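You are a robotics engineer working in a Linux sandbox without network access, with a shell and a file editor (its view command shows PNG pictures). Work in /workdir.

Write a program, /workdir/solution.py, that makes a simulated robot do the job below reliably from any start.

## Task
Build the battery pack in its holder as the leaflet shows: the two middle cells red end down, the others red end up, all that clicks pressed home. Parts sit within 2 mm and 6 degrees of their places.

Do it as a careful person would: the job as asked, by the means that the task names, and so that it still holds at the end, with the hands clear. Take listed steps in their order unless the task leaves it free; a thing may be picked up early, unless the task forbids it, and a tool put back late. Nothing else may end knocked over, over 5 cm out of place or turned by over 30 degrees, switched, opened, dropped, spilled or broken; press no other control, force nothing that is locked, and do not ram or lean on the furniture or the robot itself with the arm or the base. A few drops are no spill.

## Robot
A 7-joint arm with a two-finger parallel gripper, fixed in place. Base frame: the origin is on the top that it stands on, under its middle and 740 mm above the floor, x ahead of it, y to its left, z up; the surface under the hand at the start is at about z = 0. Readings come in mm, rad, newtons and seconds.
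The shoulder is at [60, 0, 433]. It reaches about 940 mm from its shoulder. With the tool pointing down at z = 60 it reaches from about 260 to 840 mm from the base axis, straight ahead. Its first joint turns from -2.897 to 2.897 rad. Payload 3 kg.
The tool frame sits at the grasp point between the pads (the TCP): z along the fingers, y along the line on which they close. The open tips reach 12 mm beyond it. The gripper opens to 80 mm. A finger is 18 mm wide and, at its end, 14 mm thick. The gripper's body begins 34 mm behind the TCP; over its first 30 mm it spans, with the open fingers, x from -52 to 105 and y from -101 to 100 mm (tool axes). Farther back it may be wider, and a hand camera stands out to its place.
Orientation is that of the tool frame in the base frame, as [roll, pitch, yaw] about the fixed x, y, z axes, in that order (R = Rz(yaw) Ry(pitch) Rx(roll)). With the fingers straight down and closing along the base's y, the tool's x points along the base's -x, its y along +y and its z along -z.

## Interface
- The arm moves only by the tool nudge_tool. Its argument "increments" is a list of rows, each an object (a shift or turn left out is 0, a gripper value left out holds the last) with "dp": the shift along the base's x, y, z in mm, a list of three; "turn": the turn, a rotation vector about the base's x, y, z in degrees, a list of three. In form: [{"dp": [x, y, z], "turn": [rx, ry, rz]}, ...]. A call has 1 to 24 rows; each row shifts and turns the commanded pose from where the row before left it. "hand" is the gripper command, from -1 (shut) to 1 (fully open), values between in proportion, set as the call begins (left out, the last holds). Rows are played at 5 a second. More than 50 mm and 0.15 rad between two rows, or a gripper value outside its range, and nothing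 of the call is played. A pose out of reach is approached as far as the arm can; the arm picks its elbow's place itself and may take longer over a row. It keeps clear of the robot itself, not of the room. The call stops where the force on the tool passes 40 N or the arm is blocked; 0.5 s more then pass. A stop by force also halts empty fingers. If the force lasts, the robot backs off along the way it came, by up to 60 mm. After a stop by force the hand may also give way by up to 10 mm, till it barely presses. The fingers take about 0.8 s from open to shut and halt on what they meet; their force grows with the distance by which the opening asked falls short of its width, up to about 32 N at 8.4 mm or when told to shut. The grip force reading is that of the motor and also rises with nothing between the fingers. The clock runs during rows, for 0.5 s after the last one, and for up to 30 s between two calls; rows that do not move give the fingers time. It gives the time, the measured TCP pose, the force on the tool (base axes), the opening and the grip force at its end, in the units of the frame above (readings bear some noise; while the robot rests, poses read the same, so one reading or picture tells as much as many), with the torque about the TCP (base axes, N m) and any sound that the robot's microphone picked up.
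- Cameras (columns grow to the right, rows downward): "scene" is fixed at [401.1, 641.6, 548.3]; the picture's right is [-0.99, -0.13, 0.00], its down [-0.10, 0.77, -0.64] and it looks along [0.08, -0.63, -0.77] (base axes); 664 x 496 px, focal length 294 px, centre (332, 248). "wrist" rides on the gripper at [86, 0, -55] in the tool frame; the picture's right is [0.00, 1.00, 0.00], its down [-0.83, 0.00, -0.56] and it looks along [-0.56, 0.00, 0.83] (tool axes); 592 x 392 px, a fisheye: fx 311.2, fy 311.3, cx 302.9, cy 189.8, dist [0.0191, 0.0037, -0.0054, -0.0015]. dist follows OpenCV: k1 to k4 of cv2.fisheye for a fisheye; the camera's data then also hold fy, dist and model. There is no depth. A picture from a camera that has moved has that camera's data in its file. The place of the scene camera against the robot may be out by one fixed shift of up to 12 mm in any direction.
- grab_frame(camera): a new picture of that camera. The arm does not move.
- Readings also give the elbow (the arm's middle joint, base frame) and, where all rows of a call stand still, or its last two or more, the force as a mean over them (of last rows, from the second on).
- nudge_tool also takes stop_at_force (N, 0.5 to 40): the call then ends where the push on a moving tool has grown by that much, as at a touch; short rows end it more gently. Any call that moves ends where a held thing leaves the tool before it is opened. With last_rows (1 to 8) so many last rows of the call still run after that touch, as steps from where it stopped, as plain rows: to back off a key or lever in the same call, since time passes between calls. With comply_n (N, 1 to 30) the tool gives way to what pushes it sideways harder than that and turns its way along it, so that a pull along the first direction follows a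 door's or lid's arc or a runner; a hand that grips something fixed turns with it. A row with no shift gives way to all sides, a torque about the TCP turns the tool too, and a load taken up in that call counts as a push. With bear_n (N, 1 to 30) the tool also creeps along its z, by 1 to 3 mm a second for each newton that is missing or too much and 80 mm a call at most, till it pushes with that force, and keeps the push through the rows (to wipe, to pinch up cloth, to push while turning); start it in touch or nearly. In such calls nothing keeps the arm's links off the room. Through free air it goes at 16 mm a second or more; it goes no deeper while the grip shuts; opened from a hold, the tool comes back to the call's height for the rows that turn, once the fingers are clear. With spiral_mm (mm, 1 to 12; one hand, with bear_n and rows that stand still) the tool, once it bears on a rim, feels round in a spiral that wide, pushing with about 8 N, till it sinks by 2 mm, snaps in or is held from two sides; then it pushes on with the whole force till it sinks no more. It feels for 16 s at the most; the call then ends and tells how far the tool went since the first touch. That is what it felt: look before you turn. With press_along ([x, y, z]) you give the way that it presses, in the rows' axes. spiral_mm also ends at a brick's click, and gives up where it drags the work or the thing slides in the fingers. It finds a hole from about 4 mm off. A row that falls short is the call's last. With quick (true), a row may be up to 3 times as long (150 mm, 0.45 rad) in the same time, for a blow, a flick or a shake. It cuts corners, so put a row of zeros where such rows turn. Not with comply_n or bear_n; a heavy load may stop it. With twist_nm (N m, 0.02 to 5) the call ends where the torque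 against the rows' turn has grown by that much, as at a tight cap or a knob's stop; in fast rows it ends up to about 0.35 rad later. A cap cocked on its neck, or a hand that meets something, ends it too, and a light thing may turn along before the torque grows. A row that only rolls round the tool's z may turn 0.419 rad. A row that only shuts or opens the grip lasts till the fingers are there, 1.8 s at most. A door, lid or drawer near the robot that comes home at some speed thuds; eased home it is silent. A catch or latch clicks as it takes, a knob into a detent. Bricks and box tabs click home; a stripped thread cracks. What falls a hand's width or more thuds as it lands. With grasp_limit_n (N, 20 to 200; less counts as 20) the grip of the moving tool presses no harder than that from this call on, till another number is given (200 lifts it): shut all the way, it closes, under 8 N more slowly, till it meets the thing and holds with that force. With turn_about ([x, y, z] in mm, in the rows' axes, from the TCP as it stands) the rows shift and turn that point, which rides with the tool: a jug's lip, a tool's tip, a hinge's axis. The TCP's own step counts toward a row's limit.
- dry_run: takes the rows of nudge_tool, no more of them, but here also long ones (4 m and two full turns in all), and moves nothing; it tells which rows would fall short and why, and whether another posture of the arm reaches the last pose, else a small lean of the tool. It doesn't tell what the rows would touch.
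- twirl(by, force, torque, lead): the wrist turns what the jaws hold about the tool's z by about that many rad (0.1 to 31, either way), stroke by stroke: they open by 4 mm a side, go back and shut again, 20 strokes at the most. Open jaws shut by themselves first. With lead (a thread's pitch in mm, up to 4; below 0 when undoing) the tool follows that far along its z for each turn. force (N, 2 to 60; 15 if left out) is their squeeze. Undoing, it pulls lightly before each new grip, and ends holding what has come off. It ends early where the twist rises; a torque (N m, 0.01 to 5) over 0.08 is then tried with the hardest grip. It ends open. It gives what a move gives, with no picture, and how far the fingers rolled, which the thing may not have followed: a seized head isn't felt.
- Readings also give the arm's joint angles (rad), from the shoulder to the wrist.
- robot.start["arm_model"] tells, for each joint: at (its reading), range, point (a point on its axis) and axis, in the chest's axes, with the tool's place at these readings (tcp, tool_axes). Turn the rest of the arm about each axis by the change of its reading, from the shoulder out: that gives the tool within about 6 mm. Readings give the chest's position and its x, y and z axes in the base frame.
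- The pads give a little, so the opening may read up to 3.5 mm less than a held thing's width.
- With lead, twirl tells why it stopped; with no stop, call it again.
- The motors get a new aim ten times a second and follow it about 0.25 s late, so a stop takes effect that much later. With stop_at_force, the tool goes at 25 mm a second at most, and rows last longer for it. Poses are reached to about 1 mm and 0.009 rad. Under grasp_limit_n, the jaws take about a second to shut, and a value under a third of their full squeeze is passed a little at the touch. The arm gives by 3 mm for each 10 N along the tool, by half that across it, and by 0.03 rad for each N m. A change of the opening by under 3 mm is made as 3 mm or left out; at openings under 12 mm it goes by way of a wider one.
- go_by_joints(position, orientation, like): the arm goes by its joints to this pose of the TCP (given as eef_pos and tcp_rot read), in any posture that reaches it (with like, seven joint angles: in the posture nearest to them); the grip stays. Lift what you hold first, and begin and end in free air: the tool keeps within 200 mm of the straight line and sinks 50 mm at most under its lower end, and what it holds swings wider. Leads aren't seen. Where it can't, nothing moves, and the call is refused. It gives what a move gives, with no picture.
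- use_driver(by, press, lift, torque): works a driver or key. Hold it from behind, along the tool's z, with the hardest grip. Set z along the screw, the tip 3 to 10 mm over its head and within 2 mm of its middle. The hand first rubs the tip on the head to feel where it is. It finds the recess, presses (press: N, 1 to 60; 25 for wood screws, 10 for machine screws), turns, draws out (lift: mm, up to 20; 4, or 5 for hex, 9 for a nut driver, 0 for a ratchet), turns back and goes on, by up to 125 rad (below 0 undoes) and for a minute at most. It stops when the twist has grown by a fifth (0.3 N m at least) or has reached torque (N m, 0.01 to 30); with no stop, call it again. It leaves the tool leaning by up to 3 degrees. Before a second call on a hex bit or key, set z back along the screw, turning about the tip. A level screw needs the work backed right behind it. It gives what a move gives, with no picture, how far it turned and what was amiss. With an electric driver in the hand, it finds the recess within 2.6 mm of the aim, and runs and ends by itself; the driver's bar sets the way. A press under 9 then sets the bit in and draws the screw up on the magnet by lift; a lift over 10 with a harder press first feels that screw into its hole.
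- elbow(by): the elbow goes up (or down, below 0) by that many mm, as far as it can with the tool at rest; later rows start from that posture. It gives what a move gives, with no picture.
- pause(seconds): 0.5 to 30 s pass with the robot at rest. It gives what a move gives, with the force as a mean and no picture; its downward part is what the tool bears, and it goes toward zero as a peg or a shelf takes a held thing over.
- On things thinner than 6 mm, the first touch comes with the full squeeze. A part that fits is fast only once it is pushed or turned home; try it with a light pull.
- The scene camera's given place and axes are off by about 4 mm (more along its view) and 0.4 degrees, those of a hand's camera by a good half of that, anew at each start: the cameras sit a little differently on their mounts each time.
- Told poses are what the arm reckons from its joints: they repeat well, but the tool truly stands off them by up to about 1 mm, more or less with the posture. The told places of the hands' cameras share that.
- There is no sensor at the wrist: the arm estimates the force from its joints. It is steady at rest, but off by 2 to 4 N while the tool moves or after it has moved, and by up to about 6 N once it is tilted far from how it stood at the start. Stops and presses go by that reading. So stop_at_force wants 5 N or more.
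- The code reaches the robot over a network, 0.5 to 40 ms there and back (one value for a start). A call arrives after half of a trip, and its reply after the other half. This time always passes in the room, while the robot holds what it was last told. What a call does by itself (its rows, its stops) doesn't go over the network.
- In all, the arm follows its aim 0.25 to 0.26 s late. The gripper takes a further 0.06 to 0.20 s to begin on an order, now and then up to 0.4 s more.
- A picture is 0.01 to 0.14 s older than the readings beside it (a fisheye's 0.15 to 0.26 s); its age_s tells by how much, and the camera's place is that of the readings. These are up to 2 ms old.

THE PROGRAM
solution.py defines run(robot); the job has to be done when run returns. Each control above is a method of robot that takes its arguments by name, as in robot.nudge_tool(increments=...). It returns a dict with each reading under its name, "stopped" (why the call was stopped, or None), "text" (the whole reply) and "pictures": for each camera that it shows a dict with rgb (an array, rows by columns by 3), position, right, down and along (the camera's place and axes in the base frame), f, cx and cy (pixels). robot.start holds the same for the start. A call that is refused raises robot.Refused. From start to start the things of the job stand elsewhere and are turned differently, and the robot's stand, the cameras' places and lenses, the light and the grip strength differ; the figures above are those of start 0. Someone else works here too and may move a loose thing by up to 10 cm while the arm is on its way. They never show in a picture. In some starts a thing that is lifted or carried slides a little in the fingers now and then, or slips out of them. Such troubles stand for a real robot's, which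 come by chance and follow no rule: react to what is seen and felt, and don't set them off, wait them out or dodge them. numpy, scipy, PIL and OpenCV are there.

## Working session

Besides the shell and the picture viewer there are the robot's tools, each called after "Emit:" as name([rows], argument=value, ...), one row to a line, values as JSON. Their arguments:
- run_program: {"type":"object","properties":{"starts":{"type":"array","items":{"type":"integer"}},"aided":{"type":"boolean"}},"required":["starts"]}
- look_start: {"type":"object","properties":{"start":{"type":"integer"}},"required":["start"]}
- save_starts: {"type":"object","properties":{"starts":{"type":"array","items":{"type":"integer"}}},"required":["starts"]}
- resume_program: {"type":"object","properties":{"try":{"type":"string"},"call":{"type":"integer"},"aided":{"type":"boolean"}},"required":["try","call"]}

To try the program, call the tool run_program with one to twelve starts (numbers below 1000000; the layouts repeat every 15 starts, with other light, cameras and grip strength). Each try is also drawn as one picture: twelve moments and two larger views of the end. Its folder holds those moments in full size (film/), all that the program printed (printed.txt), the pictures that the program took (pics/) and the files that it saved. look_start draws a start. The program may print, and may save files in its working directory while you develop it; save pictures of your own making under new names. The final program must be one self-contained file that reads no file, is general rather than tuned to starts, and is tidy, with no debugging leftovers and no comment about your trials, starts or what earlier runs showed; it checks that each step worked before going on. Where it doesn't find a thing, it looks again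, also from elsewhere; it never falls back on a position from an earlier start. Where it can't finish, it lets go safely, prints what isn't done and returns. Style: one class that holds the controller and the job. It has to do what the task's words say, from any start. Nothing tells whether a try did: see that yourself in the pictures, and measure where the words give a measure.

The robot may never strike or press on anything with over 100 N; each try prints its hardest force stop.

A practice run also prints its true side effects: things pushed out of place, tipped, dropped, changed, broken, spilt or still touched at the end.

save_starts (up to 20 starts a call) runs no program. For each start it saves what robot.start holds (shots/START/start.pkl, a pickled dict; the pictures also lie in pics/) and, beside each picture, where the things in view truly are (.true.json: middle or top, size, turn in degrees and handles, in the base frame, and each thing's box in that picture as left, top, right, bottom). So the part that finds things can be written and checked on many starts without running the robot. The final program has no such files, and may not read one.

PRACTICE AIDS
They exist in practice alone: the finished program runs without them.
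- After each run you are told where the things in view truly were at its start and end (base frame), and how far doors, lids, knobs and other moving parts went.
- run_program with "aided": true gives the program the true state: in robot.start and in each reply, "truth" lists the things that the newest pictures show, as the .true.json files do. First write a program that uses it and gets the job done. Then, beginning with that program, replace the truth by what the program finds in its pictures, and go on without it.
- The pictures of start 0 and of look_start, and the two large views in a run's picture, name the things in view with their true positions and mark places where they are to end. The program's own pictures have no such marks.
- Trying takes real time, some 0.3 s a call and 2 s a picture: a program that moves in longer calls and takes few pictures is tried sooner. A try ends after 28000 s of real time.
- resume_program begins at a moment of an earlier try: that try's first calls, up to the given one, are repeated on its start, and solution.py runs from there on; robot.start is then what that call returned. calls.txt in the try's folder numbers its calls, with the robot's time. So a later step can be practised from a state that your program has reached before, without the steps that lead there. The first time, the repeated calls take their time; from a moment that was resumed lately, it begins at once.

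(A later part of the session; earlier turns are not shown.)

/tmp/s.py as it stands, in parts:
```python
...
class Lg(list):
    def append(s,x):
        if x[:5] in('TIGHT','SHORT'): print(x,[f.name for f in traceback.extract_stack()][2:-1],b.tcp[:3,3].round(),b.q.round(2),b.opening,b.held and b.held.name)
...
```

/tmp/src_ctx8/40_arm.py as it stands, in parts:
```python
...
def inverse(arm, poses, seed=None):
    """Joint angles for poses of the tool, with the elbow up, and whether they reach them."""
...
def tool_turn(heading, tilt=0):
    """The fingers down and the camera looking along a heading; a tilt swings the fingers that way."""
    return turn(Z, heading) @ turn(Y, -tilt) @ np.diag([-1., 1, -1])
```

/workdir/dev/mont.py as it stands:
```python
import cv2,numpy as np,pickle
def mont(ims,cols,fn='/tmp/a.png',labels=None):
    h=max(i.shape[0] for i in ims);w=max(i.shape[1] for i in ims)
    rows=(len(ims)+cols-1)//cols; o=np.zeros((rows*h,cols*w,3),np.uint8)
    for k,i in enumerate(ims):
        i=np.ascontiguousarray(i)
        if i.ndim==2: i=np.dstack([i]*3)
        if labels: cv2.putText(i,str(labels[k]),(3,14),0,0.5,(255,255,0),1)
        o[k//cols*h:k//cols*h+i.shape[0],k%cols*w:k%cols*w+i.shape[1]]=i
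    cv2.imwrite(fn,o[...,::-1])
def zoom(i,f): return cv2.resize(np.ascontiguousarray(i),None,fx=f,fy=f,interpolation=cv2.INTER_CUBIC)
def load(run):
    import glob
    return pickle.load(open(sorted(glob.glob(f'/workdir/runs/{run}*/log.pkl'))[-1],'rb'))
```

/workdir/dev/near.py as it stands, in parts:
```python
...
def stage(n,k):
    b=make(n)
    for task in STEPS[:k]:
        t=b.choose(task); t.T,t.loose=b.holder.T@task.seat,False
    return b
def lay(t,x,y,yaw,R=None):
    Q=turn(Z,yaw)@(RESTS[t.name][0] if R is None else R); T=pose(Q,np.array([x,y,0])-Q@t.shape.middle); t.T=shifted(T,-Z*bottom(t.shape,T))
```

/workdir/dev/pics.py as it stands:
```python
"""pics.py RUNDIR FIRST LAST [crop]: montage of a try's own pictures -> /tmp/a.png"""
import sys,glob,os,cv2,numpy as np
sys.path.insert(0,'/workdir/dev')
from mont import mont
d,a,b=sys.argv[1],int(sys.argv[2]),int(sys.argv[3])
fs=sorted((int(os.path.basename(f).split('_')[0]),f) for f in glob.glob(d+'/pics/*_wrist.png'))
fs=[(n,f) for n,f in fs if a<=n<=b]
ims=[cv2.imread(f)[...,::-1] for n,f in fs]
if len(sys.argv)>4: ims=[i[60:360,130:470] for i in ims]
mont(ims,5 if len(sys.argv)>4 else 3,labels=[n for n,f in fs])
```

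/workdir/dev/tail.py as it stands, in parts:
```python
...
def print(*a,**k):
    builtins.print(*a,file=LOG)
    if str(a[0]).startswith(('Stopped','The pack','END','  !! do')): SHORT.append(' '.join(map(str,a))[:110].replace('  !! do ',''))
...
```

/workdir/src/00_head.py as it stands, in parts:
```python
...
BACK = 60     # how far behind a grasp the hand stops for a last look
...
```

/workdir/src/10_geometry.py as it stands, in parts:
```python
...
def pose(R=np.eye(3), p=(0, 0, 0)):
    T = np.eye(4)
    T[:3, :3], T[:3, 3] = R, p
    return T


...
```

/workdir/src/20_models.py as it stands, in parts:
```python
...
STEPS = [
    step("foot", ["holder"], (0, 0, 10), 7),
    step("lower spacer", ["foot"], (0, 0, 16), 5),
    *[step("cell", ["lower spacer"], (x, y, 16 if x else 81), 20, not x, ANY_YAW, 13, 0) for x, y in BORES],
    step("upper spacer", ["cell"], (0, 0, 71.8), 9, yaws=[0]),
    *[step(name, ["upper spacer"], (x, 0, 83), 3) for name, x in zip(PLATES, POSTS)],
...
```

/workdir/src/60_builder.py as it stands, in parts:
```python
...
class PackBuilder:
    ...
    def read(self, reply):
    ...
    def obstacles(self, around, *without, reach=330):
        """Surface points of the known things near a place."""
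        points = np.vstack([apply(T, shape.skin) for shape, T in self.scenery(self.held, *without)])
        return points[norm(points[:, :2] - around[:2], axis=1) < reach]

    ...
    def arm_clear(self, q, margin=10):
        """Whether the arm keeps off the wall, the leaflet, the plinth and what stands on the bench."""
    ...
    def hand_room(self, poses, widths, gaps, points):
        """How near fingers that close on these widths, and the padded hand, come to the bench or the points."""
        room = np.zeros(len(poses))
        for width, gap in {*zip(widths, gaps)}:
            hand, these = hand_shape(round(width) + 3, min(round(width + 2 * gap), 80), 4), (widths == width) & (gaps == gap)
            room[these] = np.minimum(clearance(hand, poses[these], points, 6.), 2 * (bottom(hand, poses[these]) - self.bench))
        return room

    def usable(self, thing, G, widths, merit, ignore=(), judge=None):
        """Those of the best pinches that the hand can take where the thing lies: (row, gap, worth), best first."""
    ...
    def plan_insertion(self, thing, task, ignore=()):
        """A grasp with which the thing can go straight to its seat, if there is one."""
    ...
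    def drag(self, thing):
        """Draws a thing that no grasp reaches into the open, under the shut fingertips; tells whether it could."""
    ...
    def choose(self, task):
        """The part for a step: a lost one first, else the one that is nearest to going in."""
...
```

```bash
cd /workdir && sed -n 440,525p src/60_builder.py; python dev/pics.py runs/049_start169 1060 1135; cp /tmp/a.png /tmp/a1.png; python dev/pics.py runs/049_start169 1383 1431
```

```text
        for other in keep_off:
            cost += np.maximum(170 - norm(spots - other.T[:3, 3], axis=1), 0)
        cost[free < 12], places = np.inf, []
        while len(places) < 8 and np.isfinite(cost.min()):
            spot = spots[cost.argmin()]
            cost[norm(spots - spot, axis=1) < 30] = np.inf
            yaws = np.degrees(np.arctan2(spot[1], spot[0] - 60)) + np.array([90, -90, 50, -50, 130, -130, 0, 180])
            yaws += self.rng.uniform(-10, 10)
            poses = np.array([pose(turn(Z, yaw), spot) @ plan.place for yaw in yaws])
            tools, near, ones = poses @ plan.G, points[norm(points - spot, axis=1) < 330], np.ones(len(yaws))
            q, good = self.reach(shifted(tools, Z * 30))
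            good &= self.reach(tools)[1] & (self.hand_room(shifted(tools, Z * 9), plan.width * ones, 6 * ones, near + Z * 9) > 4)
            order = np.argsort(np.arange(len(yaws)) // 2 + abs(q[:, 6] - self.q[6]) / 10)
            places += list(poses[order][good[order]])
        return places[:8]

    def in_the_way(self, thing, plan):
        """The loose things that leave the hand no room for a plan."""
        poses, both = np.array([thing.T, plan.place]) @ plan.G, np.ones(2)
        return [other for other in self.movable(thing)
                if self.hand_room(poses, plan.width * both, plan.gap * both, apply(other.T, other.shape.skin)).min() < 1]

    # ------------------------------------------------------------ handling

    def pick(self, thing, plan):
        """Takes a thing up with a planned grasp, after a last look at it."""
        self.grip(max(plan.width + 2 * plan.gap, 14))
        self.travel(thing.T @ plan.G @ pose(p=-Z * BACK))
        view, others = self.look(), self.scenery(thing)
        T = fit(thing.shape, thing.T, [view], others, thing.T, [1.5, 1.5, .2, .1, .1, 2], (5, 3, 2))
        if quality(thing.shape, T, [backdrop(view, others)], others) < .7 * LEAST.get(thing.name, .4):
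            raise RuntimeError(f"the {thing.name} is no longer where it was")
        thing.T, grasp = T, T @ plan.G
        free = (self.slide(grasp @ pose(p=-Z * 30), 80) and self.slide(grasp @ pose(p=-Z * 5), 25, stop_at_force=7)
                and self.slide(grasp, 8, stop_at_force=6))
        if not free and norm(grasp[:3, 3] - self.tcp[:3, 3]) > 2.5:
            self.back_off()
            raise RuntimeError(f"the fingers met something on the way to the {thing.name}")
        if free and apply(T, thing.shape.skin)[:, 2].max() < self.bench + 6:   # so thin that the tips must touch the bench
            self.slide(shifted(grasp, -Z * 4), 4, stop_at_force=5)
        if not self.pinch(thing, plan):
            self.grip(plan.width + 2 * plan.gap)
            self.back_off()
            raise RuntimeError(f"the fingers missed the {thing.name}")
        thing.in_hand, thing.width, thing.origin, self.held = inv(self.tcp) @ T, self.opening, T, thing
        thing.in_hand[1, 3] = inv(plan.G)[1, 3]
        self.slide(shifted(self.aim, Z * 25), 50)

    def pinch(self, thing, plan):
        """Shuts the fingers, lightly on what is soft; tells whether they hold the thing."""
        if thing.name in SOFT:
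            self.grip(plan.width - 3)
            self.call("pause", seconds=1.5)
            return self.reply["gripper_force"] > 1.5
        return self.grip(0) and max(plan.width - 4 if plan.square else .3 * plan.width, 1) < self.opening < plan.width + 2

    def back_off(self, by=40):
        self.slide(shifted(self.aim @ pose(p=-Z * 5), Z * by), 80)

    def let_go(self, gap=5):
        thing, self.held = self.held, None
        self.grip(max(self.opening + 2 * gap + 1 + 3 * (thing.name in SOFT), 14))

    def check_hold(self, view):
        """Measures how the held thing sits between the pads, as it was or slid and swung; gives how far it has moved."""
        thing, others, pads = self.held, self.scenery(self.held), self.tcp[:3, 1]
        axes, pivot = np.c_[unit(np.cross(pads, Z)), pads, Z], apply(inv(thing.in_hand), 5 * Z)
        still = fit(thing.shape, thing.T, [view], others, thing.T, [.5, 1, .1, .3, .3, .5], (4, 2), view.T[:3, :3])
        slid = fit(thing.shape, thing.T, [view], others, thing.T, [.6, .4, 3.5, .5, 4, 1], (28, 12, 5, 2), axes, pivot)
        support = [edge_support(thing.shape, T, [view], others) for T in (still, slid)]
        T = slid if support[1] > support[0] + .08 else still
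        moved = norm(np.cross(apply(T - thing.T, thing.shape.middle), pads))
        thing.T, thing.in_hand = T, inv(self.tcp) @ T
        return moved

    def put_down(self, place):
        """Sets the held thing down."""
        thing = self.held
        thing.sure &= bool(place[2, :3] @ thing.origin[2, :3] > .7)
        self.travel(shifted(place, Z * 30) @ inv(thing.in_hand))
        self.check_hold(self.look())
        goal = place @ inv(thing.in_hand)
        if self.slide(shifted(goal, Z * 15), 25, stop_at_force=7):
            self.slide(shifted(goal, -Z * 2), 6, stop_at_force=5)
        self.let_go()
        self.back_off()
```

View /tmp/a.png

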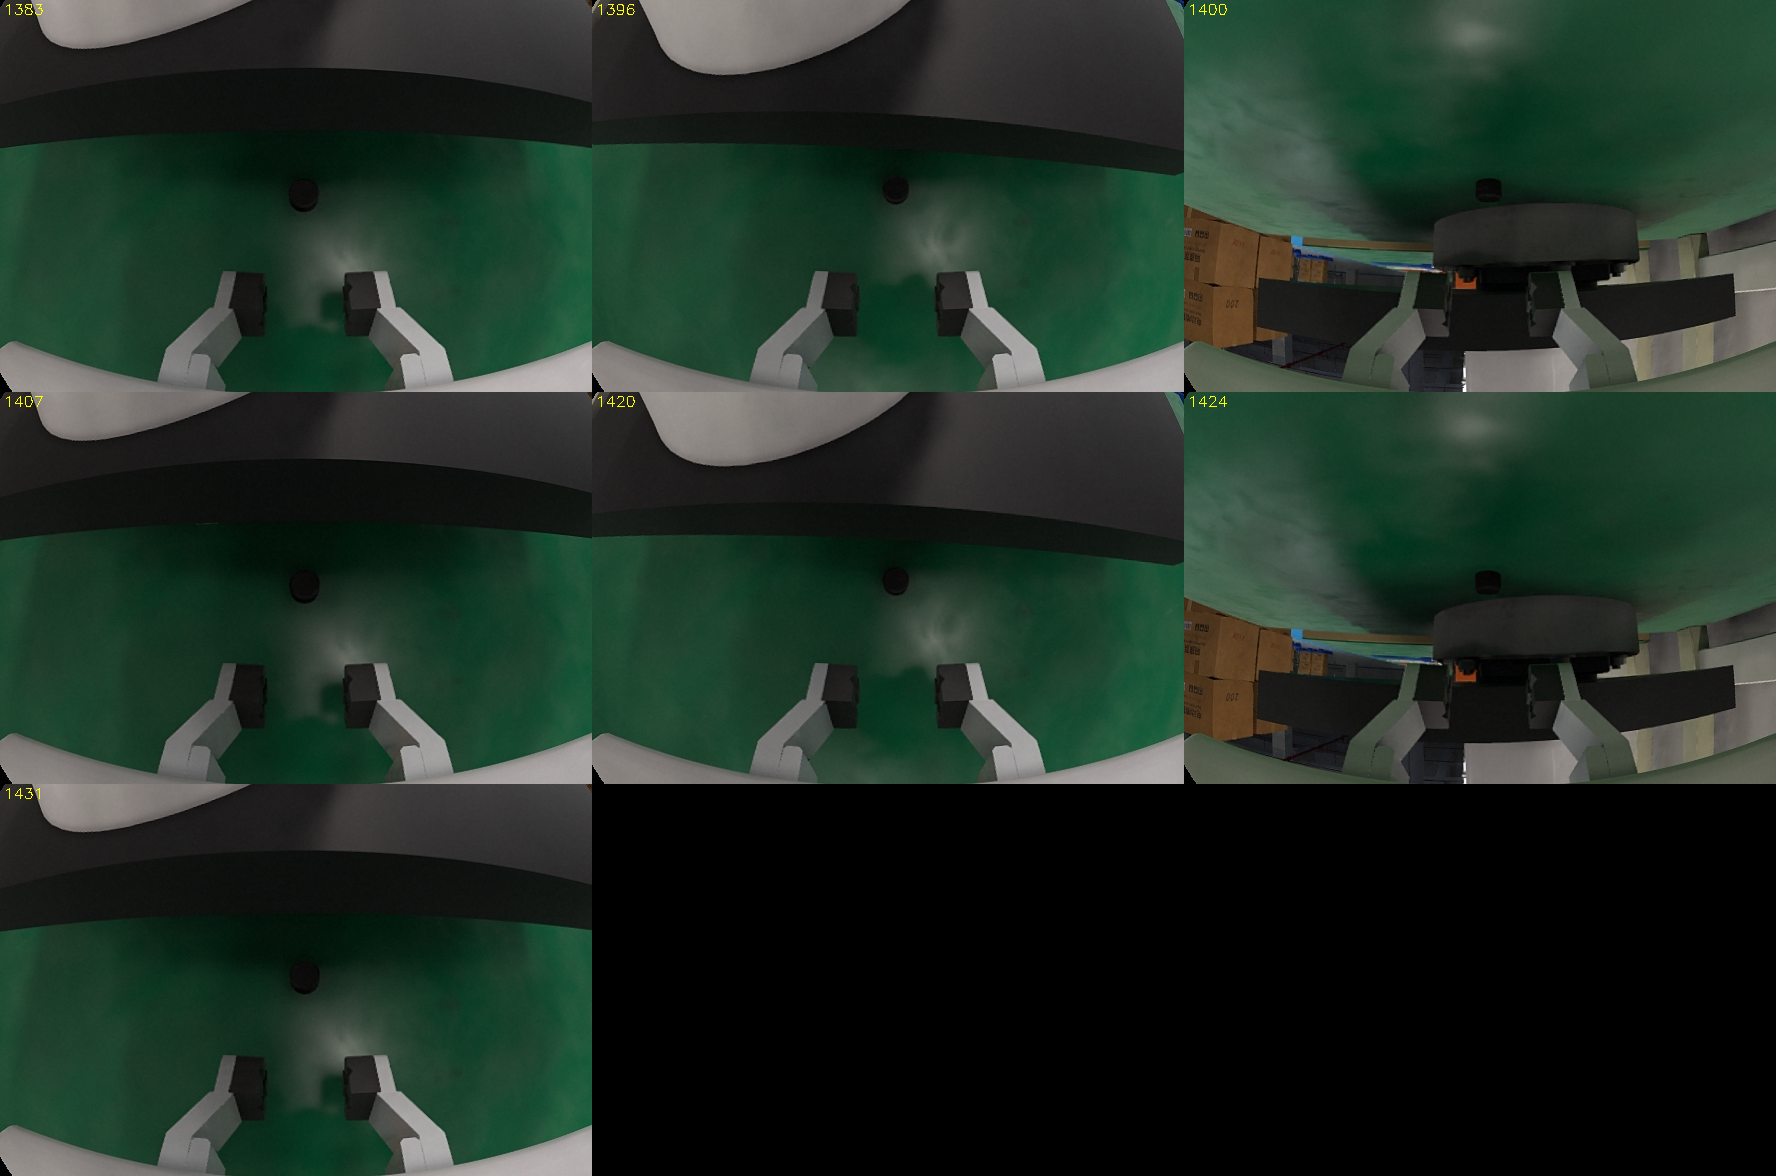

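```bash
cd /workdir && grep -n "SOFT\|\"cap\"" src/*.py | cut -c1-220; cat > solution.py <<'EOF'
def run(robot):
    s=robot.start
    print({k:s[k] for k in ('eef_pos','tcp_rot','gripper_width','gripper_force','ft_force','joint angles')})
    d=robot.grab_frame(camera='wrist')
    print([t for t in d.get('truth',[]) if 'cap' in t['name']])
    w=s['gripper_width']
    for k in range(3):
        d=robot.pause(seconds=1.0); print('pause',d['gripper_width'],d['gripper_force'])
    d=robot.nudge_tool(increments=[{'dp':[0,0,5]}]*5); print('lift',d['gripper_width'],d['gripper_force'],d['stopped'])
    robot.pause(seconds=.5)
    d=robot.grab_frame(camera='wrist')
    print([t for t in d.get('truth',[]) if 'cap' in t['name']])
EOF
```

```text
src/20_models.py:60:    "cap": [disc("black", 15.8, 0, 10.7), disc(None, 10.4, 0, 8)],
src/20_models.py:76:    ("cap", -Z, X, np.arange(2, 6, .5)[:, None, None] * FACETS[:24]),
src/20_models.py:80:                            "wide bus plate", "narrow bus plate", "indicator", "fuse", "board", "cap"]
src/20_models.py:83:SOFT = ("cap",)
src/20_models.py:91:    "cell": [UPRIGHT, ON_SIDES[0], INVERTED], "cap": [UPRIGHT, ON_SIDES[0], INVERTED],
src/20_models.py:122:    step("cap", ["lid"], (0, 0, 116.7), 4.5, yaws=ANY_YAW, snaps=True),
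src/60_builder.py:157:            if shape.radius > 30 and overlap(SHAPES["cap"], pose(p=point), [(shape, T)]) < 1:
src/60_builder.py:490:        if thing.name in SOFT:
src/60_builder.py:501:        self.grip(max(self.opening + 2 * gap + 1 + 3 * (thing.name in SOFT), 14))
src/60_builder.py:531:        twisted = task.name not in SOFT and abs(self.opening - self.held.width) > 2.5
```

Emit:
resume_program(try="049_start169", call=1373, aided=true)

```text
start 169: the program ran to its end; ended at 1935 s after 7 calls; force stops 0; side effects: none; picture: runs/050_start169/film.png
truly, at the start (base frame, mm): pack foot middle [434.0, 328.0, 6.0], turned -145.0 degrees; lower cell spacer middle [567.0, 360.0, 10.0], turned -24.0 degrees; lithium cell middle [830.0, 144.0, 37.0], turned -168.0 degrees; lithium cell middle [688.0, 37.0, 33.0], turned -83.0 degrees; lithium cell middle [785.0, 159.0, 37.0], turned 129.0 degrees; lithium cell middle [602.0, 28.0, 33.0], turned -172.0 degrees; lithium cell middle [454.0, 215.0, 33.0], turned 156.0 degrees; lithium cell middle [645.0, 81.0, 33.0], turned -94.0 degrees; upper cell spacer middle [164.0, 329.0, 7.0], turned 25.0 degrees; wide bus plate middle [376.0, 193.0, 8.0], turned 158.0 degrees; narrow bus plate middle [290.0, 39.0, 8.0], turned -31.0 degrees; insulating plate middle [811.0, 289.0, 18.0], turned 153.0 degrees; protection board middle [550.0, 99.0, 5.0], turned -72.0 degrees; red fuse middle [543.0, 289.0, 3.0], turned -36.0 degrees; charge indicator middle [594.0, 265.0, 7.0], turned 118.0 degrees; pack sleeve middle [282.0, 297.0, 28.0], turned 115.0 degrees
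truly, at the end (base frame, mm): pack foot middle [550.0, 195.0, 15.0], turned -180.0 degrees; pack sleeve middle [550.0, 195.0, 58.0], turned 1.0 degrees; pack lid middle [550.0, 195.0, 106.0], turned -179.0 degrees; dust cap middle [152.0, 61.0, 6.0], turned -90.0 degrees; leaflet middle [557.0, -108.0, 133.0], turned 179.0 degrees
{'eef_pos': [162.7, 60.7, 22.5], 'tcp_rot': [3.14, -0.916, -3.14], 'gripper_width': 13.0, 'gripper_force': 0.1, 'ft_force': [-1.1, 3.4, 1.3], 'joint angles': [0.213, 0.754, 0.07, 2.733, 0.333, 0.572, -0.084]}
[]
pause 13.0 0.1
pause 13.0 0.0
pause 13.0 0.1
lift 13.0 0.1 None
[]
```

```bash
cd /workdir; cp dev/final_049.py solution.py; cat src/50_grasps.py; cat dev/near.py; grep -n "plinth" src/20_models.py
```

```text
def pinches(name, T, floor):
    """The ways to pinch a part from above: tool poses in the part's frame, with their width and merit."""
    shape, found = SHAPES[name], [(np.zeros((0, 4, 4)), [], [], [])]
    for x, y, w, h, r, z0, z1 in [s[1:] for s in HANDLES.get(name, [])] or shape.size[:1]:
        centre, half, curved = np.array([x, y, (z0 + z1) / 2]), np.array([w, h, z1 - z0]) / 2, h == 2 * r
        for axis in FACETS[:24] if curved else FACETS[[0, 6, 12, 18, 24, 25]]:
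            width = w if curved else 2 * half @ abs(axis)
            if width > 76 or abs(T[2, :3] @ axis) > .47 or (name == "fuse" and axis[2]):
                continue
            first = X if axis[2] else Z
            second = np.cross(axis, first)
            extent = half @ abs(first), 1.5 if curved else half @ abs(second) - .5 * r
            face = grid(*[(np.arange(n) + .5) / n * 2 - 1 for n in np.clip(np.int32(extent) * 4, 4, 40)]) * extent
            patch = 4 * np.prod(extent) / len(face) * (3 if curved else 1)
            for swing in np.arange(0, 360, 7.5):
                c, s = np.cos(np.radians(swing)), np.sin(np.radians(swing))
                along, across = c * first + s * second, c * second - s * first
                if T[2, :3] @ along > -.48:
                    continue
                u, v = face @ [-s, c], face @ [c, s]
                offsets = np.unique(np.round(np.linspace(-1, 1, 9) * u.max() / 3)) * 3
                under, up = abs(u - offsets[:, None]) < 8.7, T[2, :3]
                depth = np.where(under, v, 99).min(1)[:, None] + [3, 4, 5.5, 7, 9, 11, 13, 16, 20, 25] - 12.6
                tips = (apply(T, centre)[2] + offsets * (up @ across) + 12.3 * (up @ along) - 9 * abs(up @ across)
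                        - (width / 2 + 20) * abs(up @ axis))
                depth = np.c_[depth, (tips - floor - 1.2) / -(up @ along)]
                firm = under * np.clip((10 - abs(u - offsets[:, None])) / 4, .5, 1)
                area = patch * (firm[:, None] * (abs(v - depth[..., None] - 2) < 10.2)).sum(2)
                i, j = np.nonzero((area > 3) & (depth <= depth[:, -1:]))
                G = np.tile(pose(np.c_[across, axis, along]), (len(i), 1, 1))
                G[:, :3, 3] = centre + np.outer(offsets[i], across) + np.outer(depth[i, j], along)
                lever = abs((G[:, :3, 3] - shape.middle) @ across)
                merit = .6 * np.log(np.minimum(area[i, j], 200)) - lever / 50 - abs(offsets[i]) / 60 - .5 * (width > 70)
                found.append((G, np.full(len(i), width), np.full(len(i), swing), merit - T[2, :3] @ along - 3 * abs(T[2, :3] @ axis)))
    return [np.concatenate(column) for column in zip(*found)]


def corner_pinches(name, T, floor):
    """The like for pinches from any side, at whatever sticks out. The part may turn as the fingers close."""
    shape, flat, found = SHAPES[name], level(SHAPES[name], T), []
    if angle(flat, T) > 15:   # the hand can't lean that far with the part, which then topples when it is put down
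        flat = T
    points = apply(flat, (make_shape(HANDLES[name][-1:]) if name in HANDLES else shape).skin)
    for heading, tilt, depth in grid(range(0, 360, 15), np.arange(-52.5, 31, 7.5), (3.4, 6, 10)):
        R = tool_turn(heading, tilt)
        local = points @ turn(Z, heading)
        tip = turn(Z, heading) @ (local.min(0) + local.max(0)) / 2
        tip[2] = max(points[:, 2].max() - depth, floor + 1.2) + 9 * abs(R[2, 0])
        width = np.ptp(local[:, 1])
        if width < 70:
            found.append((inv(flat) @ pose(R, tip - 12.3 * R[:, 2]), width, -tilt, depth / 10 - width / 8 + R[2, 2] ** 2))
    return [np.array(column) for column in zip(*found)] or pinches(name, T, floor)
"""helpers: stage(n,k) = layout n with the steps before k done"""
import sys; _a=sys.argv; sys.argv=['x']+[a for a in _a[1:] if a in('v','look')]
exec(open('/workdir/dev/sim.py').read()); sys.argv=_a
_make=make; CACHE={}
def make(n):
    import copy
    if n not in CACHE:
        b=CACHE[n]=_make(n)
        for t in b.things:
            if t.name in LEANING and b.lies_high(t):
                pts=b.obstacles(b.holder.T[:3,3],t,reach=2000); spots=apply(b.holder.T,grid(range(-300,301,20),range(-100,100,20),[0])); spots=spots[abs(norm(spots,axis=1)-540)<150]
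                p=spots[cKDTree(pts[:,:2]).query(spots[:,:2])[0].argmax()]; lay(t,p[0],p[1],40*n)
    b=copy.copy(CACHE[n]); b.things=[copy.copy(t) for t in b.things]; b.holder,b.leaflet=b.named('holder')[0],b.named('leaflet')[0]; b.log=[]; b.rng=np.random.default_rng(0)
    return b
def stage(n,k):
    b=make(n)
    for task in STEPS[:k]:
        t=b.choose(task); t.T,t.loose=b.holder.T@task.seat,False
    return b
def lay(t,x,y,yaw,R=None):
    Q=turn(Z,yaw)@(RESTS[t.name][0] if R is None else R); T=pose(Q,np.array([x,y,0])-Q@t.shape.middle); t.T=shifted(T,-Z*bottom(t.shape,T))
34:    "plinth": [block("black", 300, 348, 0, 72, 104, 0, 42), disc("white", 160, 0, 330, 60)],
78:FURNITURE = ["plinth", "holder", "leaflet", "bin", "rack", "tray"]
```

```bash
cd /workdir && cat dev/sim.py; cat dev/moved.py; cat src/40_arm.py
```

```text
"""sim.py N.. : planning-only run of the whole job; N<15 surveyed layouts, else random ones"""
exec(open('/workdir/dev/off.py').read())
class Sim(PackBuilder):
    log=[]; n=0
    def note(s,*a): pass
    def call(s,control,**k):
        s.n+=1; q=s.q; T=s.cmd; op=s.opening
        if control=='go_by_joints':
            path=np.linspace(q,k['like'],20); q=np.array(k['like']); T=forward(s.arm,q[None])[0][0]; P=forward(s.arm,path)[0]
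            r=s.room(P,10.).min()
            if r<4 and s.held is None or not s.arm_clear(path,-10).all(): s.log.append('TIGHT(%.0f,%d)'%(r,s.arm_clear(path).all()))
        elif control=='nudge_tool':
            for row in k['increments']:
                T=nudged(T,np.r_[row['dp'],np.radians(row.get('turn',[0,0,0]))],T[:3,3])
            (q,),ok=inverse(s.arm,T[None],q)
            if not ok[0]: s.log.append('SHORT%s%s'%(T[:3,3].round(),q.round(2) if VERB else ''))
            if 'hand' in k: op=max((k['hand']+1)*40,s.want); s.want=0
        s.cmd=T; s.read({'joint angles':q,'gripper_width':op,'tcp_rot':Rotation.from_matrix(T[:3,:3]).as_euler('xyz'),'eef_pos':T[:3,3],'stopped':None,'ft_force':[0,0,0],'gripper_force':5})
    def look(s): return SimpleNamespace(T=s.tcp@pose(np.c_[Y,np.cross(SIGHT,Y),SIGHT],CAMERA))
    def locate(s,t):
        c=apply(t.T,t.shape.middle); s.views=s.look_twice(c) if LOOK else []
        if any(norm(v.T[:3,3]-c)>240 for v in s.views): s.log.append('FAR(%s)'%t.name)
    def inspect(s,t): pass
    def survey(s,*a): pass
    def check_hold(s,v): return 0
    def line_up(s,task,seat): return seat@inv(s.held.in_hand)
    def sink(s,task,goal): s.slide(shifted(goal,Z*task.early)); return True
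    def press(s,*a): PackBuilder.press(s,*a); return 0
    def grip(s,o,**k):
        if s.plan and o<s.plan.width-2.5: s.want=s.plan.width; s.plan=None
        return PackBuilder.grip(s,o,**k)
    def pick(s,t,p):
        s.plan=p; PackBuilder.pick(s,t,p); s.lifts+=1
        if VERB: print('  pick',t.name,t.origin[:3,3].round(),ptext(SimpleNamespace(T=t.origin),p),'->',p.place[:3,3].round(),p.place[2,:3].round())
    def put_down(s,place):
        t=s.held; PackBuilder.put_down(s,place); t.T=shifted(place,-Z*bottom(t.shape,place)) if place is not t.origin else place; s.log.append(t.name.replace(' ','_')[:3]+'%+.0f'%(apply(inv(s.holder.T),apply(place,t.shape.middle))[1]/10))
    def persist(s,action,*a):
        try: return action(*a)
        except RuntimeError as e: s.log.append('!!'+str(e)); s.fail=True; s.failed=pickle.dumps(dict(things=[{k:v for k,v in vars(t).items() if k!='shape'} for t in s.things],mount=s.mount,bench=s.bench,held=[]))
        s.held=None; s.slide(shifted(s.aim,Z*100))
        if a:
            t=s.choose(a[0]); t.T,t.loose=s.holder.T@a[0].seat,False
fit=lambda shape,T,*a,**k:T
quality=lambda *a:1; backdrop=lambda *a:None
LOOK='look' in sys.argv; VERB='v' in sys.argv
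def scatter(b,rng):
    H=b.holder.T; placed=[t for t in b.things if t.name in('plinth','holder','leaflet','bin')]
    def put(t,R,z=0,on=None):
        for _ in range(3000):
            p=apply(H,[rng.uniform(-410,410),rng.uniform(-190,200),0])*[1,1,0] if on is None else on.T[:3,3]*[1,1,0]+rng.uniform(-1,1,3)*(on.shape.high-on.shape.low)*[.4,.4,0]
            Q=turn(Z,rng.uniform(0,360) if t.name not in('rack','tray') else rng.uniform(-25,25)+180*rng.integers(2))
            Q=(H[:3,:3]@Q if t.name in('rack','tray') else Q)@R; T=pose(Q,p-Q@t.shape.middle); T=shifted(T,-Z*bottom(t.shape,T)); pts=apply(T,t.shape.skin)
            if not 190<norm(p)<(900 if t.name not in('rack','tray') else 830) or (pts[:,0]<160).any() and (abs(pts[:,1]-42)<180).any(): continue
            if on is not None:
                for z in range(0,90):
                    if overlap(t.shape,shifted(T,Z*z),[(on.shape,on.T)])<.3: break
                T=shifted(T,Z*z); pts=pts+Z*z
            if all(u is on or cKDTree(apply(u.T,u.shape.skin)[:,:2]).query(pts[:,:2])[0].min()>(14 if u.name!='plinth' else 2) and distance(u.shape,apply(inv(u.T),pts)).min()>1 for u in placed):
                t.T=T; placed.append(t); return
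        raise SystemExit('no place '+t.name)
    rack,tray=b.named('rack')[0],b.named('tray')[0]; put(rack,np.eye(3)); put(tray,np.eye(3))
    b.named('insulating plate')[0].T=tray.T@pose(p=(-59.5,0,16)); holes=rng.permutation(6)
    for i,t in enumerate(b.named('cell')):
        if rng.random()<.25: t.T=rack.T@pose(p=((holes[i]%3-1)*48,26*(-1)**(holes[i]//3),4))
        else: put(t,np.eye(3))
    for name in ('sleeve','lid','foot','upper spacer','lower spacer','wide bus plate','narrow bus plate','indicator','cap','board','fuse'):
        on=None
        if name=='fuse' and rng.random()<.4: on=b.named(rng.choice(['holder','holder','foot','tray','rack']))[0]
        put(b.named(name)[0],RESTS[name][0],on=on)
def make(n):
    s=n if n<15 else [0,1,2,5,13,6][n%6]
    a=layout(s); b=Sim(a.robot); b.robot.Refused=KeyError; b.things,b.holder,b.leaflet,b.bench=a.things,a.holder,a.leaflet,a.bench
    b.read(a.reply); b.aim=b.cmd=b.tcp; b.log=[]; b.want=0; b.plan=None; b.lifts=0; b.fail=False
    if n>=15: scatter(b,np.random.default_rng(n))
    for t in b.loose():
        f=level(t.shape,t.T)
        if angle(f,t.T)<3.5: t.T=shifted(f,Z*(b.bench-bottom(t.shape,f))) if bottom(t.shape,f)<3.2 else f
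    for t in b.things:
        if t.T is None: t.T=shifted(b.named('fuse')[0].T@pose(p=b.named('fuse')[0].shape.middle),0*Z); t.T=pose(p=t.T[:3,3]*[1,1,0])
    return b
if __name__=='__main__' and sys.argv[0].endswith('sim.py'):
  for n in [int(a) for a in sys.argv[1:] if a.isdigit()]:

    t0=time.time(); b=make(n); b.persist(b.uncover)
    for task in STEPS: b.persist(b.do,task)
    if b.fail: open('/tmp/fail%d.pkl'%n,'wb').write(b.failed)
    print(n,'lifts',b.lifts,'%.0fs'%(time.time()-t0),' '.join(b.log),flush=True)
"""moved.py FIRST LAST REPS: planning-only test of parts moved by 50-100 mm to risky places"""
exec(open('/workdir/dev/near.py').read())
def case(n,k,rep):
    rng=np.random.default_rng([n,k,rep]); b=stage(n,k); task=STEPS[k]; t=b.choose(task)
    c=apply(t.T,t.shape.middle)
    a,d=rng.uniform(0,6.283),rng.uniform(50,100); R=turn(Z,rng.uniform(-15,15))@level(t.shape,t.T)[:3,:3]
    if t.name in LEANING: R=turn(Z,rng.uniform(0,360))@RESTS[t.name][0]
    T=pose(R,c+[d*np.cos(a),d*np.sin(a),0]-R@t.shape.middle); T=shifted(T,-Z*bottom(t.shape,T)); pts=apply(T,t.shape.skin); c=apply(T,t.shape.middle)
    gaps={}
    for u in b.known(t):
        g=min(distance(u.shape,apply(inv(u.T),pts+Z*z)).min() for z in ((0,80) if u.name=='plinth' else (0,)))
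        gaps[u.name]=min(g,gaps.get(u.name,999))
    h=apply(inv(b.holder.T),c); l=apply(inv(b.leaflet.T),c)
    if min(gaps.values())<3 or h[1]<-EDGE+15 or (abs(l[0])<215 and l[1]>0): return None
    r=norm(c[:2]-[60,0]); why=[w for w,lim in(('leaflet',60),('plinth',60),('bin',60),('rack',15),('tray',15),('holder',15)) if gaps[w]<lim]
    why=['%s%.0f'%(w,gaps[w]) for w in why]+['far%.0f'%r]*int(r>815)
    t.T=T
    return b,t,task,why
if __name__=='__main__' and sys.argv[0].endswith('moved.py'):
  tot=risky=bad=0
  for n in range(int(sys.argv[1]),int(sys.argv[2])):
    for k in range(18):
        for rep in range(int(sys.argv[3])):
            c=case(n,k,rep)
            if not c: continue
            b,t,task,why=c; tot+=1
            if not why or (why[-1].startswith("far") and "far" not in sys.argv): continue
            risky+=1; b.persist(b.do,task)
            if b.fail: bad+=1; print((n,k,rep),t.name,why,b.log,flush=True)
  print('total',tot,'risky',risky,'bad',bad)


# ---------------------------------------------------------------- kinematics

def make_arm(start):
    model, chest = start["arm_model"], pose(np.transpose(start["chest axes"]), start["chest position"])
    axes = unit(np.array(model["axis"]) @ chest[:3, :3].T)
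    home = chest @ pose(Rotation.from_matrix(np.transpose(model["tool_axes"])).as_matrix(), model["tcp"])
    low, high = np.transpose(model["range"]) + [[.06], [-.05]]
    low[3] = .52
    return SimpleNamespace(at=np.array(model["at"]), low=low, high=high, points=apply(chest, model["point"]),
                           axes=axes, cross=np.cross(np.eye(3), axes[:, None]), home=home)


def forward(arm, q):
    """For rows of joint angles: the tool's poses, and a point on each joint's axis and its direction."""
    T, points, axes = np.tile(np.eye(4), (len(q), 1, 1)), [], []
    for point, axis, K, a in zip(arm.points, arm.axes, arm.cross, (q - arm.at).T[:, :, None, None]):
        points.append(T[:, :3, :3] @ point + T[:, :3, 3])
        axes.append(T[:, :3, :3] @ axis)
        T[:, :3, :3] = T[:, :3, :3] @ (np.eye(3) + np.sin(a) * K + (1 - np.cos(a)) * (K @ K))
        T[:, :3, 3] = points[-1] - T[:, :3, :3] @ point
    return T @ arm.home, np.stack(points, 1), np.stack(axes, 1)


def inverse(arm, poses, seed=None):
    """Joint angles for poses of the tool, with the elbow up, and whether they reach them."""
    middle = (arm.low[6] + arm.high[6]) / 2
    if seed is None:
        q = np.tile([0, .5, 0, 2, 0, .7, 0], (len(poses), 1))
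        q[:, 0] = np.arctan2(poses[:, 1, 3], poses[:, 0, 3] - arm.points[0, 0])
        q[:, 6] = q[:, 0] - np.arctan2(-poses[:, 0, 1], poses[:, 1, 1])
    else:
        q = np.broadcast_to(seed, (len(poses), 7))
    ease, endless, rounds = np.array([1, 1, .35, 1, 1, 1, 1]), np.array([0] * 6 + [99]), 40 if seed is None else 14
    for k in range(rounds):
        T, points, axes = forward(arm, q)
        error = np.hstack([(poses - T)[:, :3, 3] / 300, np.cross(T[:, :3, :3], poses[:, :3, :3], axis=1).sum(2) / 2])
        J = np.concatenate([np.cross(axes, T[:, None, :3, 3] - points) / 300, axes], 2).transpose(0, 2, 1) * ease
        wish = -q * [0, 0, .5, 0, .05, 0, 0] * (k < rounds - 14)
        rest = np.linalg.solve(J @ J.transpose(0, 2, 1) + 1e-3 * np.eye(6), error[..., None] - J @ wish[..., None])
        step = ((J.transpose(0, 2, 1) @ rest)[..., 0] + wish) * ease
        q = np.clip(q + step / np.maximum(1, abs(step).max(1, keepdims=True) / .3), arm.low - endless, arm.high + endless)
    if seed is None:
        q[:, 6] = (q[:, 6] - middle + np.pi) % (2 * np.pi) - np.pi + middle
    reached = (norm(error, axis=1) < .003) & ((T * poses)[:, :3, :3].sum((1, 2)) > 2)
    spare = np.minimum(q - arm.low, arm.high - q).min(1)
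    return np.clip(q, arm.low, arm.high), reached & (spare > (.04 if seed is None else -1e-6))


def tool_turn(heading, tilt=0):
    """The fingers down and the camera looking along a heading; a tilt swings the fingers that way."""
    return turn(Z, heading) @ turn(Y, -tilt) @ np.diag([-1., 1, -1])
```

```bash
cd /workdir && cat > /tmp/t1.py <<'EOF'
exec(open('/workdir/dev/near.py').read())
b=stage(4,17); task=STEPS[17]; t=b.choose(task); print(t.name)
for x in (152,160,170,180,195):
    lay(t,x,61,0); t0=time.time()
    out=[x,'ins',bool(b.plan_insertion(t,task))]
    for ways in pinches,corner_pinches:
        G,w,s,m=ways(t.name,t.T,b.bench)
        u=b.usable(t,G,w,m)
        P=[t.T@G[r] for r,_,_ in u]
        out+=[ways.__name__,sorted({(round(np.degrees(np.arccos(-p[2,2]))),round(np.degrees(np.arctan2(p[1,0],p[0,0]))/5)*5,round(p[2,3],1)) for p in P})[:8]]
    T=t.T.copy(); s=b.tcp.copy()
    try: out+=['drag',b.drag(t),t.T[:3,3].round()]
    except RuntimeError as e: out+=['drag',str(e)]
    print(*out,'%.0fs'%(time.time()-t0),flush=True)
EOF
timeout 200 python /tmp/t1.py; grep -n "def hand_shape" -A16 src/*.py
```

```text
cap
152 ins False pinches [] corner_pinches [(53, 180, np.float64(21.9))] drag False [152.  61.   0.] 3s
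160 ins False pinches [] corner_pinches [(53, -165, np.float64(21.9)), (53, 165, np.float64(21.9)), (53, 180, np.float64(21.9))] drag False [160.  61.   0.] 3s
170 ins False pinches [(45, 180, np.float64(16.1))] corner_pinches [(45, 180, np.float64(16.1))] drag True [240.  61.   0.] 2s
180 ins False pinches [(30, 0, np.float64(16.1))] corner_pinches [(30, 0, np.float64(16.1)), (30, 15, np.float64(16.1))] drag True [250.  61.   0.] 1s
195 ins False pinches [(30, 0, np.float64(16.1)), (30, 15, np.float64(16.1))] corner_pinches [(30, 0, np.float64(16.1)), (30, 15, np.float64(16.1)), (38, -165, np.float64(16.2)), (38, -150, np.float64(16.2)), (38, 150, np.float64(16.2)), (38, 165, np.float64(16.2)), (38, 180, np.float64(16.2))] drag True [256.  96.   0.] 1s
src/20_models.py:127:def hand_shape(inner, outer, pad=0):
src/20_models.py-128-    """The gripper in the tool's frame, its fingers anywhere between two openings and its body padded."""
src/20_models.py-129-    body = [(62, 202, 25, -34, 0), (32, 36, 0, -46, -36), (42, 46, 0, -48.5, 73), (30, 46, 0, -58, 90)]
src/20_models.py-130-    finger = [(18, 14, -8, 12.3, 0), (21, 17, -22, -8, 2), (22, 26, -34, -22, 0)]
src/20_models.py-131-    return make_shape([block("white", w + 2 * pad, h + 2 * pad, r, -110, z + pad, x) for w, h, r, z, x in body]
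src/20_models.py-132-                      + [disc("white", 115, -260, -110)]
src/20_models.py-133-                      + [block("black", w, h + (outer - inner) / 2, 0, z0, z1, y=s * ((outer + inner) / 4 + h / 2 + y))
src/20_models.py-134-                         for w, h, z0, z1, y in finger for s in SIDES])
```

```bash
cd /workdir && cat > solution.py <<'EOF'
def run(robot):
    still=[{'dp':[0,0,0]}]*3
    d=robot.nudge_tool(increments=still,hand=9.5/40-1)
    d=robot.pause(seconds=1.5); print('9.5',d['gripper_width'],d['gripper_force'])
    if d['gripper_force']<1.5:
        d=robot.nudge_tool(increments=still,hand=6/40-1)
        d=robot.pause(seconds=1.5); print('6',d['gripper_width'],d['gripper_force'])
    d=robot.nudge_tool(increments=[{'dp':[0,0,8.3]}]*3); print('lift',d['gripper_width'],d['gripper_force'],d['stopped'])
    d=robot.nudge_tool(increments=[{'dp':[20,0,0]}]*5); print('out',d['gripper_width'],d['gripper_force'],d['stopped'])
    robot.pause(seconds=.5)
    d=robot.grab_frame(camera='wrist')
    print([t for t in d.get('truth',[]) if 'cap' in t['name']])
EOF
```

```text
(no output)
```

Emit:
resume_program(try="049_start169", call=1373, aided=true)

```text
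start 169: the program ran to its end; ended at 1939 s after 8 calls; force stops 0; side effects: none; picture: runs/051_start169/film.png
truly, at the start (base frame, mm): pack foot middle [434.0, 328.0, 6.0], turned -145.0 degrees; lower cell spacer middle [567.0, 360.0, 10.0], turned -24.0 degrees; lithium cell middle [830.0, 144.0, 37.0], turned -168.0 degrees; lithium cell middle [688.0, 37.0, 33.0], turned -83.0 degrees; lithium cell middle [785.0, 159.0, 37.0], turned 129.0 degrees; lithium cell middle [602.0, 28.0, 33.0], turned -172.0 degrees; lithium cell middle [454.0, 215.0, 33.0], turned 156.0 degrees; lithium cell middle [645.0, 81.0, 33.0], turned -94.0 degrees; upper cell spacer middle [164.0, 329.0, 7.0], turned 25.0 degrees; wide bus plate middle [376.0, 193.0, 8.0], turned 158.0 degrees; narrow bus plate middle [290.0, 39.0, 8.0], turned -31.0 degrees; insulating plate middle [811.0, 289.0, 18.0], turned 153.0 degrees; protection board middle [550.0, 99.0, 5.0], turned -72.0 degrees; red fuse middle [543.0, 289.0, 3.0], turned -36.0 degrees; charge indicator middle [594.0, 265.0, 7.0], turned 118.0 degrees; pack sleeve middle [282.0, 297.0, 28.0], turned 115.0 degrees
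truly, at the end (base frame, mm): pack foot middle [550.0, 195.0, 15.0], turned -180.0 degrees; pack sleeve middle [550.0, 195.0, 58.0], turned 1.0 degrees; pack lid middle [550.0, 195.0, 106.0], turned -179.0 degrees; dust cap middle [150.0, 61.0, 6.0], turned -90.0 degrees; leaflet middle [557.0, -108.0, 133.0], turned 179.0 degrees
9.5 9.9 0.3
6 5.9 0.0
lift 5.9 0.0 None
out 5.9 0.0 None
[{'name': 'dust cap', 'centre': [150.0, 61.0, 6.0], 'size': [16.0, 16.0, 11.0], 'yaw': -90.0, 'tilt': 0, 'foot_top_z': [0.0, 11.0]}]
```

```bash
cd /workdir && cp dev/final_049.py solution.py
```

```text
(no output)
```

```bash
cd /workdir && cat > /tmp/t2.py <<'EOF'
exec(open('/workdir/dev/near.py').read())
b=stage(4,17); task=STEPS[17]; t=b.choose(task)
for x in (152,160):
  lay(t,x,61,0); pts=b.obstacles(t.T[:3,3],t)
  for heading in (180,150,90,0):
    for tilt in ((30,45,52.5,60,67.5) if heading!=0 else (-30,-45,-52.5,-60)):
      for sg in (1,-1):
        row=[]
        for depth in (3.4,6,9):
          R=tool_turn(heading,tilt*sg)
          if R[0,2]>-.1: continue
          corner=np.array([x,61,10.7-depth]); P=pose(R,corner-R@[-9*np.sign(R[2,0]),0,12.3])
          Ps=np.array([P,P@pose(p=-Z*BACK/2),P@pose(p=-Z*BACK)])
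          q,ok=inverse(b.arm,Ps); 
          row.append((ok.astype(int).tolist(),b.arm_clear(q).astype(int).tolist(),b.hand_room(Ps,np.full(3,15.8),np.full(3,2.5),pts).min().round(1).item()))
        if row: print(x,heading,tilt*sg,*row,q[0].round(2))
print(b.arm.low,b.arm.high)
EOF
timeout 200 python /tmp/t2.py
```

```text
152 180 30 ([0, 0, 0], [1, 1, 1], -19.2) ([0, 0, 0], [1, 1, 1], -19.0) ([0, 0, 0], [1, 1, 1], -17.5) [0.65 0.75 0.05 2.8  1.56 0.29 2.03]
152 180 45 ([1, 1, 1], [1, 1, 1], -32.7) ([1, 1, 1], [1, 1, 1], -37.9) ([1, 1, 1], [1, 1, 1], -43.9) [ 0.35  0.75  0.06  2.8   0.66  0.41 -3.44]
152 180 52.5 ([1, 1, 1], [1, 1, 1], -62.9) ([1, 1, 1], [1, 1, 1], -68.1) ([1, 1, 1], [1, 1, 1], -74.1) [ 0.3   0.78  0.04  2.73  0.46  0.57 -3.31]
152 180 60 ([1, 1, 1], [0, 1, 1], -91.9) ([1, 1, 1], [0, 1, 1], -97.1) ([1, 1, 1], [0, 1, 1], -103.1) [ 0.26  0.83  0.02  2.64  0.35  0.73 -3.25]
152 180 67.5 ([1, 1, 1], [0, 0, 0], -119.0) ([1, 1, 1], [0, 0, 0], -124.2) ([1, 1, 1], [0, 0, 0], -130.2) [ 0.24  0.9   0.02  2.54  0.29  0.89 -3.22]
152 150 30 ([0, 0, 0], [1, 1, 1], -34.7) ([0, 0, 0], [1, 1, 1], -34.0) ([0, 0, 0], [1, 1, 1], -33.9) [0.47 0.75 0.02 2.81 1.82 0.44 2.03]
152 150 45 ([0, 1, 1], [1, 1, 1], -32.7) ([0, 1, 1], [1, 1, 1], -37.9) ([0, 1, 1], [1, 1, 1], -43.9) [ 0.19  0.77  0.05  2.78  1.18  0.52 -3.59]
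152 150 52.5 ([1, 1, 1], [1, 0, 0], -62.9) ([1, 1, 1], [1, 0, 0], -68.1) ([1, 1, 1], [1, 0, 0], -74.1) [ 0.07  0.8   0.05  2.74  0.9   0.6  -3.51]
152 150 60 ([1, 1, 1], [0, 0, 0], -91.9) ([1, 1, 1], [0, 0, 0], -97.1) ([1, 1, 1], [0, 0, 0], -103.1) [-0.02  0.85  0.04  2.67  0.7   0.72 -3.39]
152 150 67.5 ([1, 1, 1], [0, 0, 0], -119.0) ([1, 1, 1], [0, 0, 0], -124.2) ([1, 1, 1], [0, 0, 0], -130.2) [-0.08  0.91  0.03  2.59  0.57  0.86 -3.32]
152 0 -30 ([1, 1, 0], [1, 1, 1], -19.5) ([1, 1, 0], [1, 1, 1], -18.2) ([1, 1, 0], [1, 1, 1], -19.7) [ 0.65  0.75  0.05  2.8   1.56  0.29 -0.93]
152 0 -45 ([1, 1, 1], [1, 1, 1], -10.2) ([1, 1, 1], [1, 1, 1], -12.0) ([1, 1, 1], [1, 1, 1], -14.1) [ 0.35  0.75  0.06  2.8   0.66  0.41 -0.29]
152 0 -52.5 ([1, 1, 1], [1, 1, 1], -0.5) ([1, 1, 1], [1, 1, 1], -2.1) ([1, 1, 1], [1, 1, 1], -4.7) [ 0.3   0.78  0.04  2.73  0.46  0.57 -0.17]
152 0 -60 ([1, 1, 1], [0, 1, 1], -12.1) ([1, 1, 1], [0, 1, 1], -17.3) ([1, 1, 1], [0, 1, 1], -23.3) [ 0.26  0.83  0.02  2.64  0.35  0.73 -0.11]
160 180 30 ([0, 0, 0], [1, 1, 1], -13.3) ([0, 0, 0], [1, 1, 1], -12.0) ([0, 0, 0], [1, 1, 1], -10.8) [0.6  0.75 0.07 2.8  1.49 0.26 2.03]
160 180 45 ([1, 1, 1], [1, 1, 1], -32.7) ([1, 1, 1], [1, 1, 1], -37.9) ([1, 1, 1], [1, 1, 1], -43.9) [ 0.33  0.74  0.06  2.79  0.6   0.42 -3.4 ]
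160 180 52.5 ([1, 1, 1], [1, 1, 1], -62.9) ([1, 1, 1], [1, 1, 1], -68.1) ([1, 1, 1], [1, 1, 1], -74.1) [ 0.28  0.78  0.03  2.71  0.42  0.58 -3.29]
160 180 60 ([1, 1, 1], [0, 1, 1], -91.9) ([1, 1, 1], [0, 1, 1], -97.1) ([1, 1, 1], [0, 1, 1], -103.1) [ 0.25  0.83  0.02  2.62  0.33  0.75 -3.24]
160 180 67.5 ([1, 1, 1], [0, 0, 0], -119.0) ([1, 1, 1], [0, 0, 0], -124.2) ([1, 1, 1], [0, 0, 0], -130.2) [ 0.23  0.89  0.01  2.52  0.27  0.91 -3.21]
160 150 30 ([0, 0, 0], [1, 1, 1], -32.2) ([0, 0, 0], [1, 1, 1], -31.4) ([0, 0, 0], [1, 1, 1], -32.2) [0.45 0.74 0.02 2.8  1.77 0.43 2.03]
160 150 45 ([0, 1, 1], [1, 1, 1], -32.7) ([0, 1, 1], [1, 1, 1], -37.9) ([0, 1, 1], [1, 1, 1], -43.9) [ 0.18  0.76  0.05  2.77  1.13  0.52 -3.59]
160 150 52.5 ([1, 1, 1], [1, 0, 0], -62.9) ([1, 1, 1], [1, 0, 0], -68.1) ([1, 1, 1], [1, 0, 0], -74.1) [ 0.06  0.8   0.04  2.73  0.87  0.61 -3.48]
160 150 60 ([1, 1, 1], [0, 0, 0], -91.9) ([1, 1, 1], [0, 0, 0], -97.1) ([1, 1, 1], [0, 0, 0], -103.1) [-0.02  0.84  0.04  2.66  0.68  0.74 -3.37]
160 150 67.5 ([1, 1, 1], [0, 0, 0], -119.0) ([1, 1, 1], [0, 0, 0], -124.2) ([1, 1, 1], [0, 0, 0], -130.2) [-0.08  0.9   0.03  2.57  0.56  0.87 -3.31]
160 0 -30 ([1, 1, 0], [1, 1, 1], -15.7) ([1, 1, 0], [1, 1, 1], -15.8) ([1, 1, 0], [1, 1, 1], -17.3) [ 0.6   0.75  0.07  2.8   1.49  0.26 -0.88]
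160 0 -45 ([1, 1, 1], [1, 1, 1], -4.5) ([1, 1, 1], [1, 1, 1], -6.3) ([1, 1, 1], [1, 1, 1], -8.5) [ 0.33  0.74  0.06  2.79  0.6   0.42 -0.26]
160 0 -52.5 ([1, 1, 1], [1, 1, 1], 5.9) ([1, 1, 1], [1, 1, 1], 1.3) ([1, 1, 1], [1, 1, 1], -4.7) [ 0.28  0.78  0.03  2.71  0.42  0.58 -0.15]
160 0 -60 ([1, 1, 1], [0, 1, 1], -12.1) ([1, 1, 1], [0, 1, 1], -17.3) ([1, 1, 1], [0, 1, 1], -23.3) [ 0.25  0.83  0.02  2.62  0.33  0.75 -0.1 ]
[-2.8  -1.67 -2.8   0.52 -2.8  -0.52 -3.59] [2.81 1.68 2.81 2.99 2.81 3.07 2.03]
```

```bash
cd /workdir && cat > solution.py <<'EOF'
def run(robot):
    still=[{'dp':[0,0,0]}]*3
    robot.nudge_tool(increments=still,hand=21/40-1)
    d=robot.nudge_tool(increments=[{'dp':[-3.4/3,0,0]}]*3,stop_at_force=6); print(d['eef_pos'],d['ft_force'],d['stopped'])
    robot.nudge_tool(increments=still,hand=12.8/40-1)
    d=robot.pause(seconds=1.5); print('12.8',d['gripper_width'],d['gripper_force'])
    d=robot.nudge_tool(increments=[{'dp':[0,0,8.3]}]*3); print('lift',d['gripper_width'],d['gripper_force'],d['stopped'])
    d=robot.nudge_tool(increments=[{'dp':[20,0,0]}]*5); print('out',d['gripper_width'],d['gripper_force'],d['stopped'])
    robot.pause(seconds=.5)
    d=robot.grab_frame(camera='wrist')
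    print([t for t in d.get('truth',[]) if 'cap' in t['name']])
EOF
```

```text
(no output)
```

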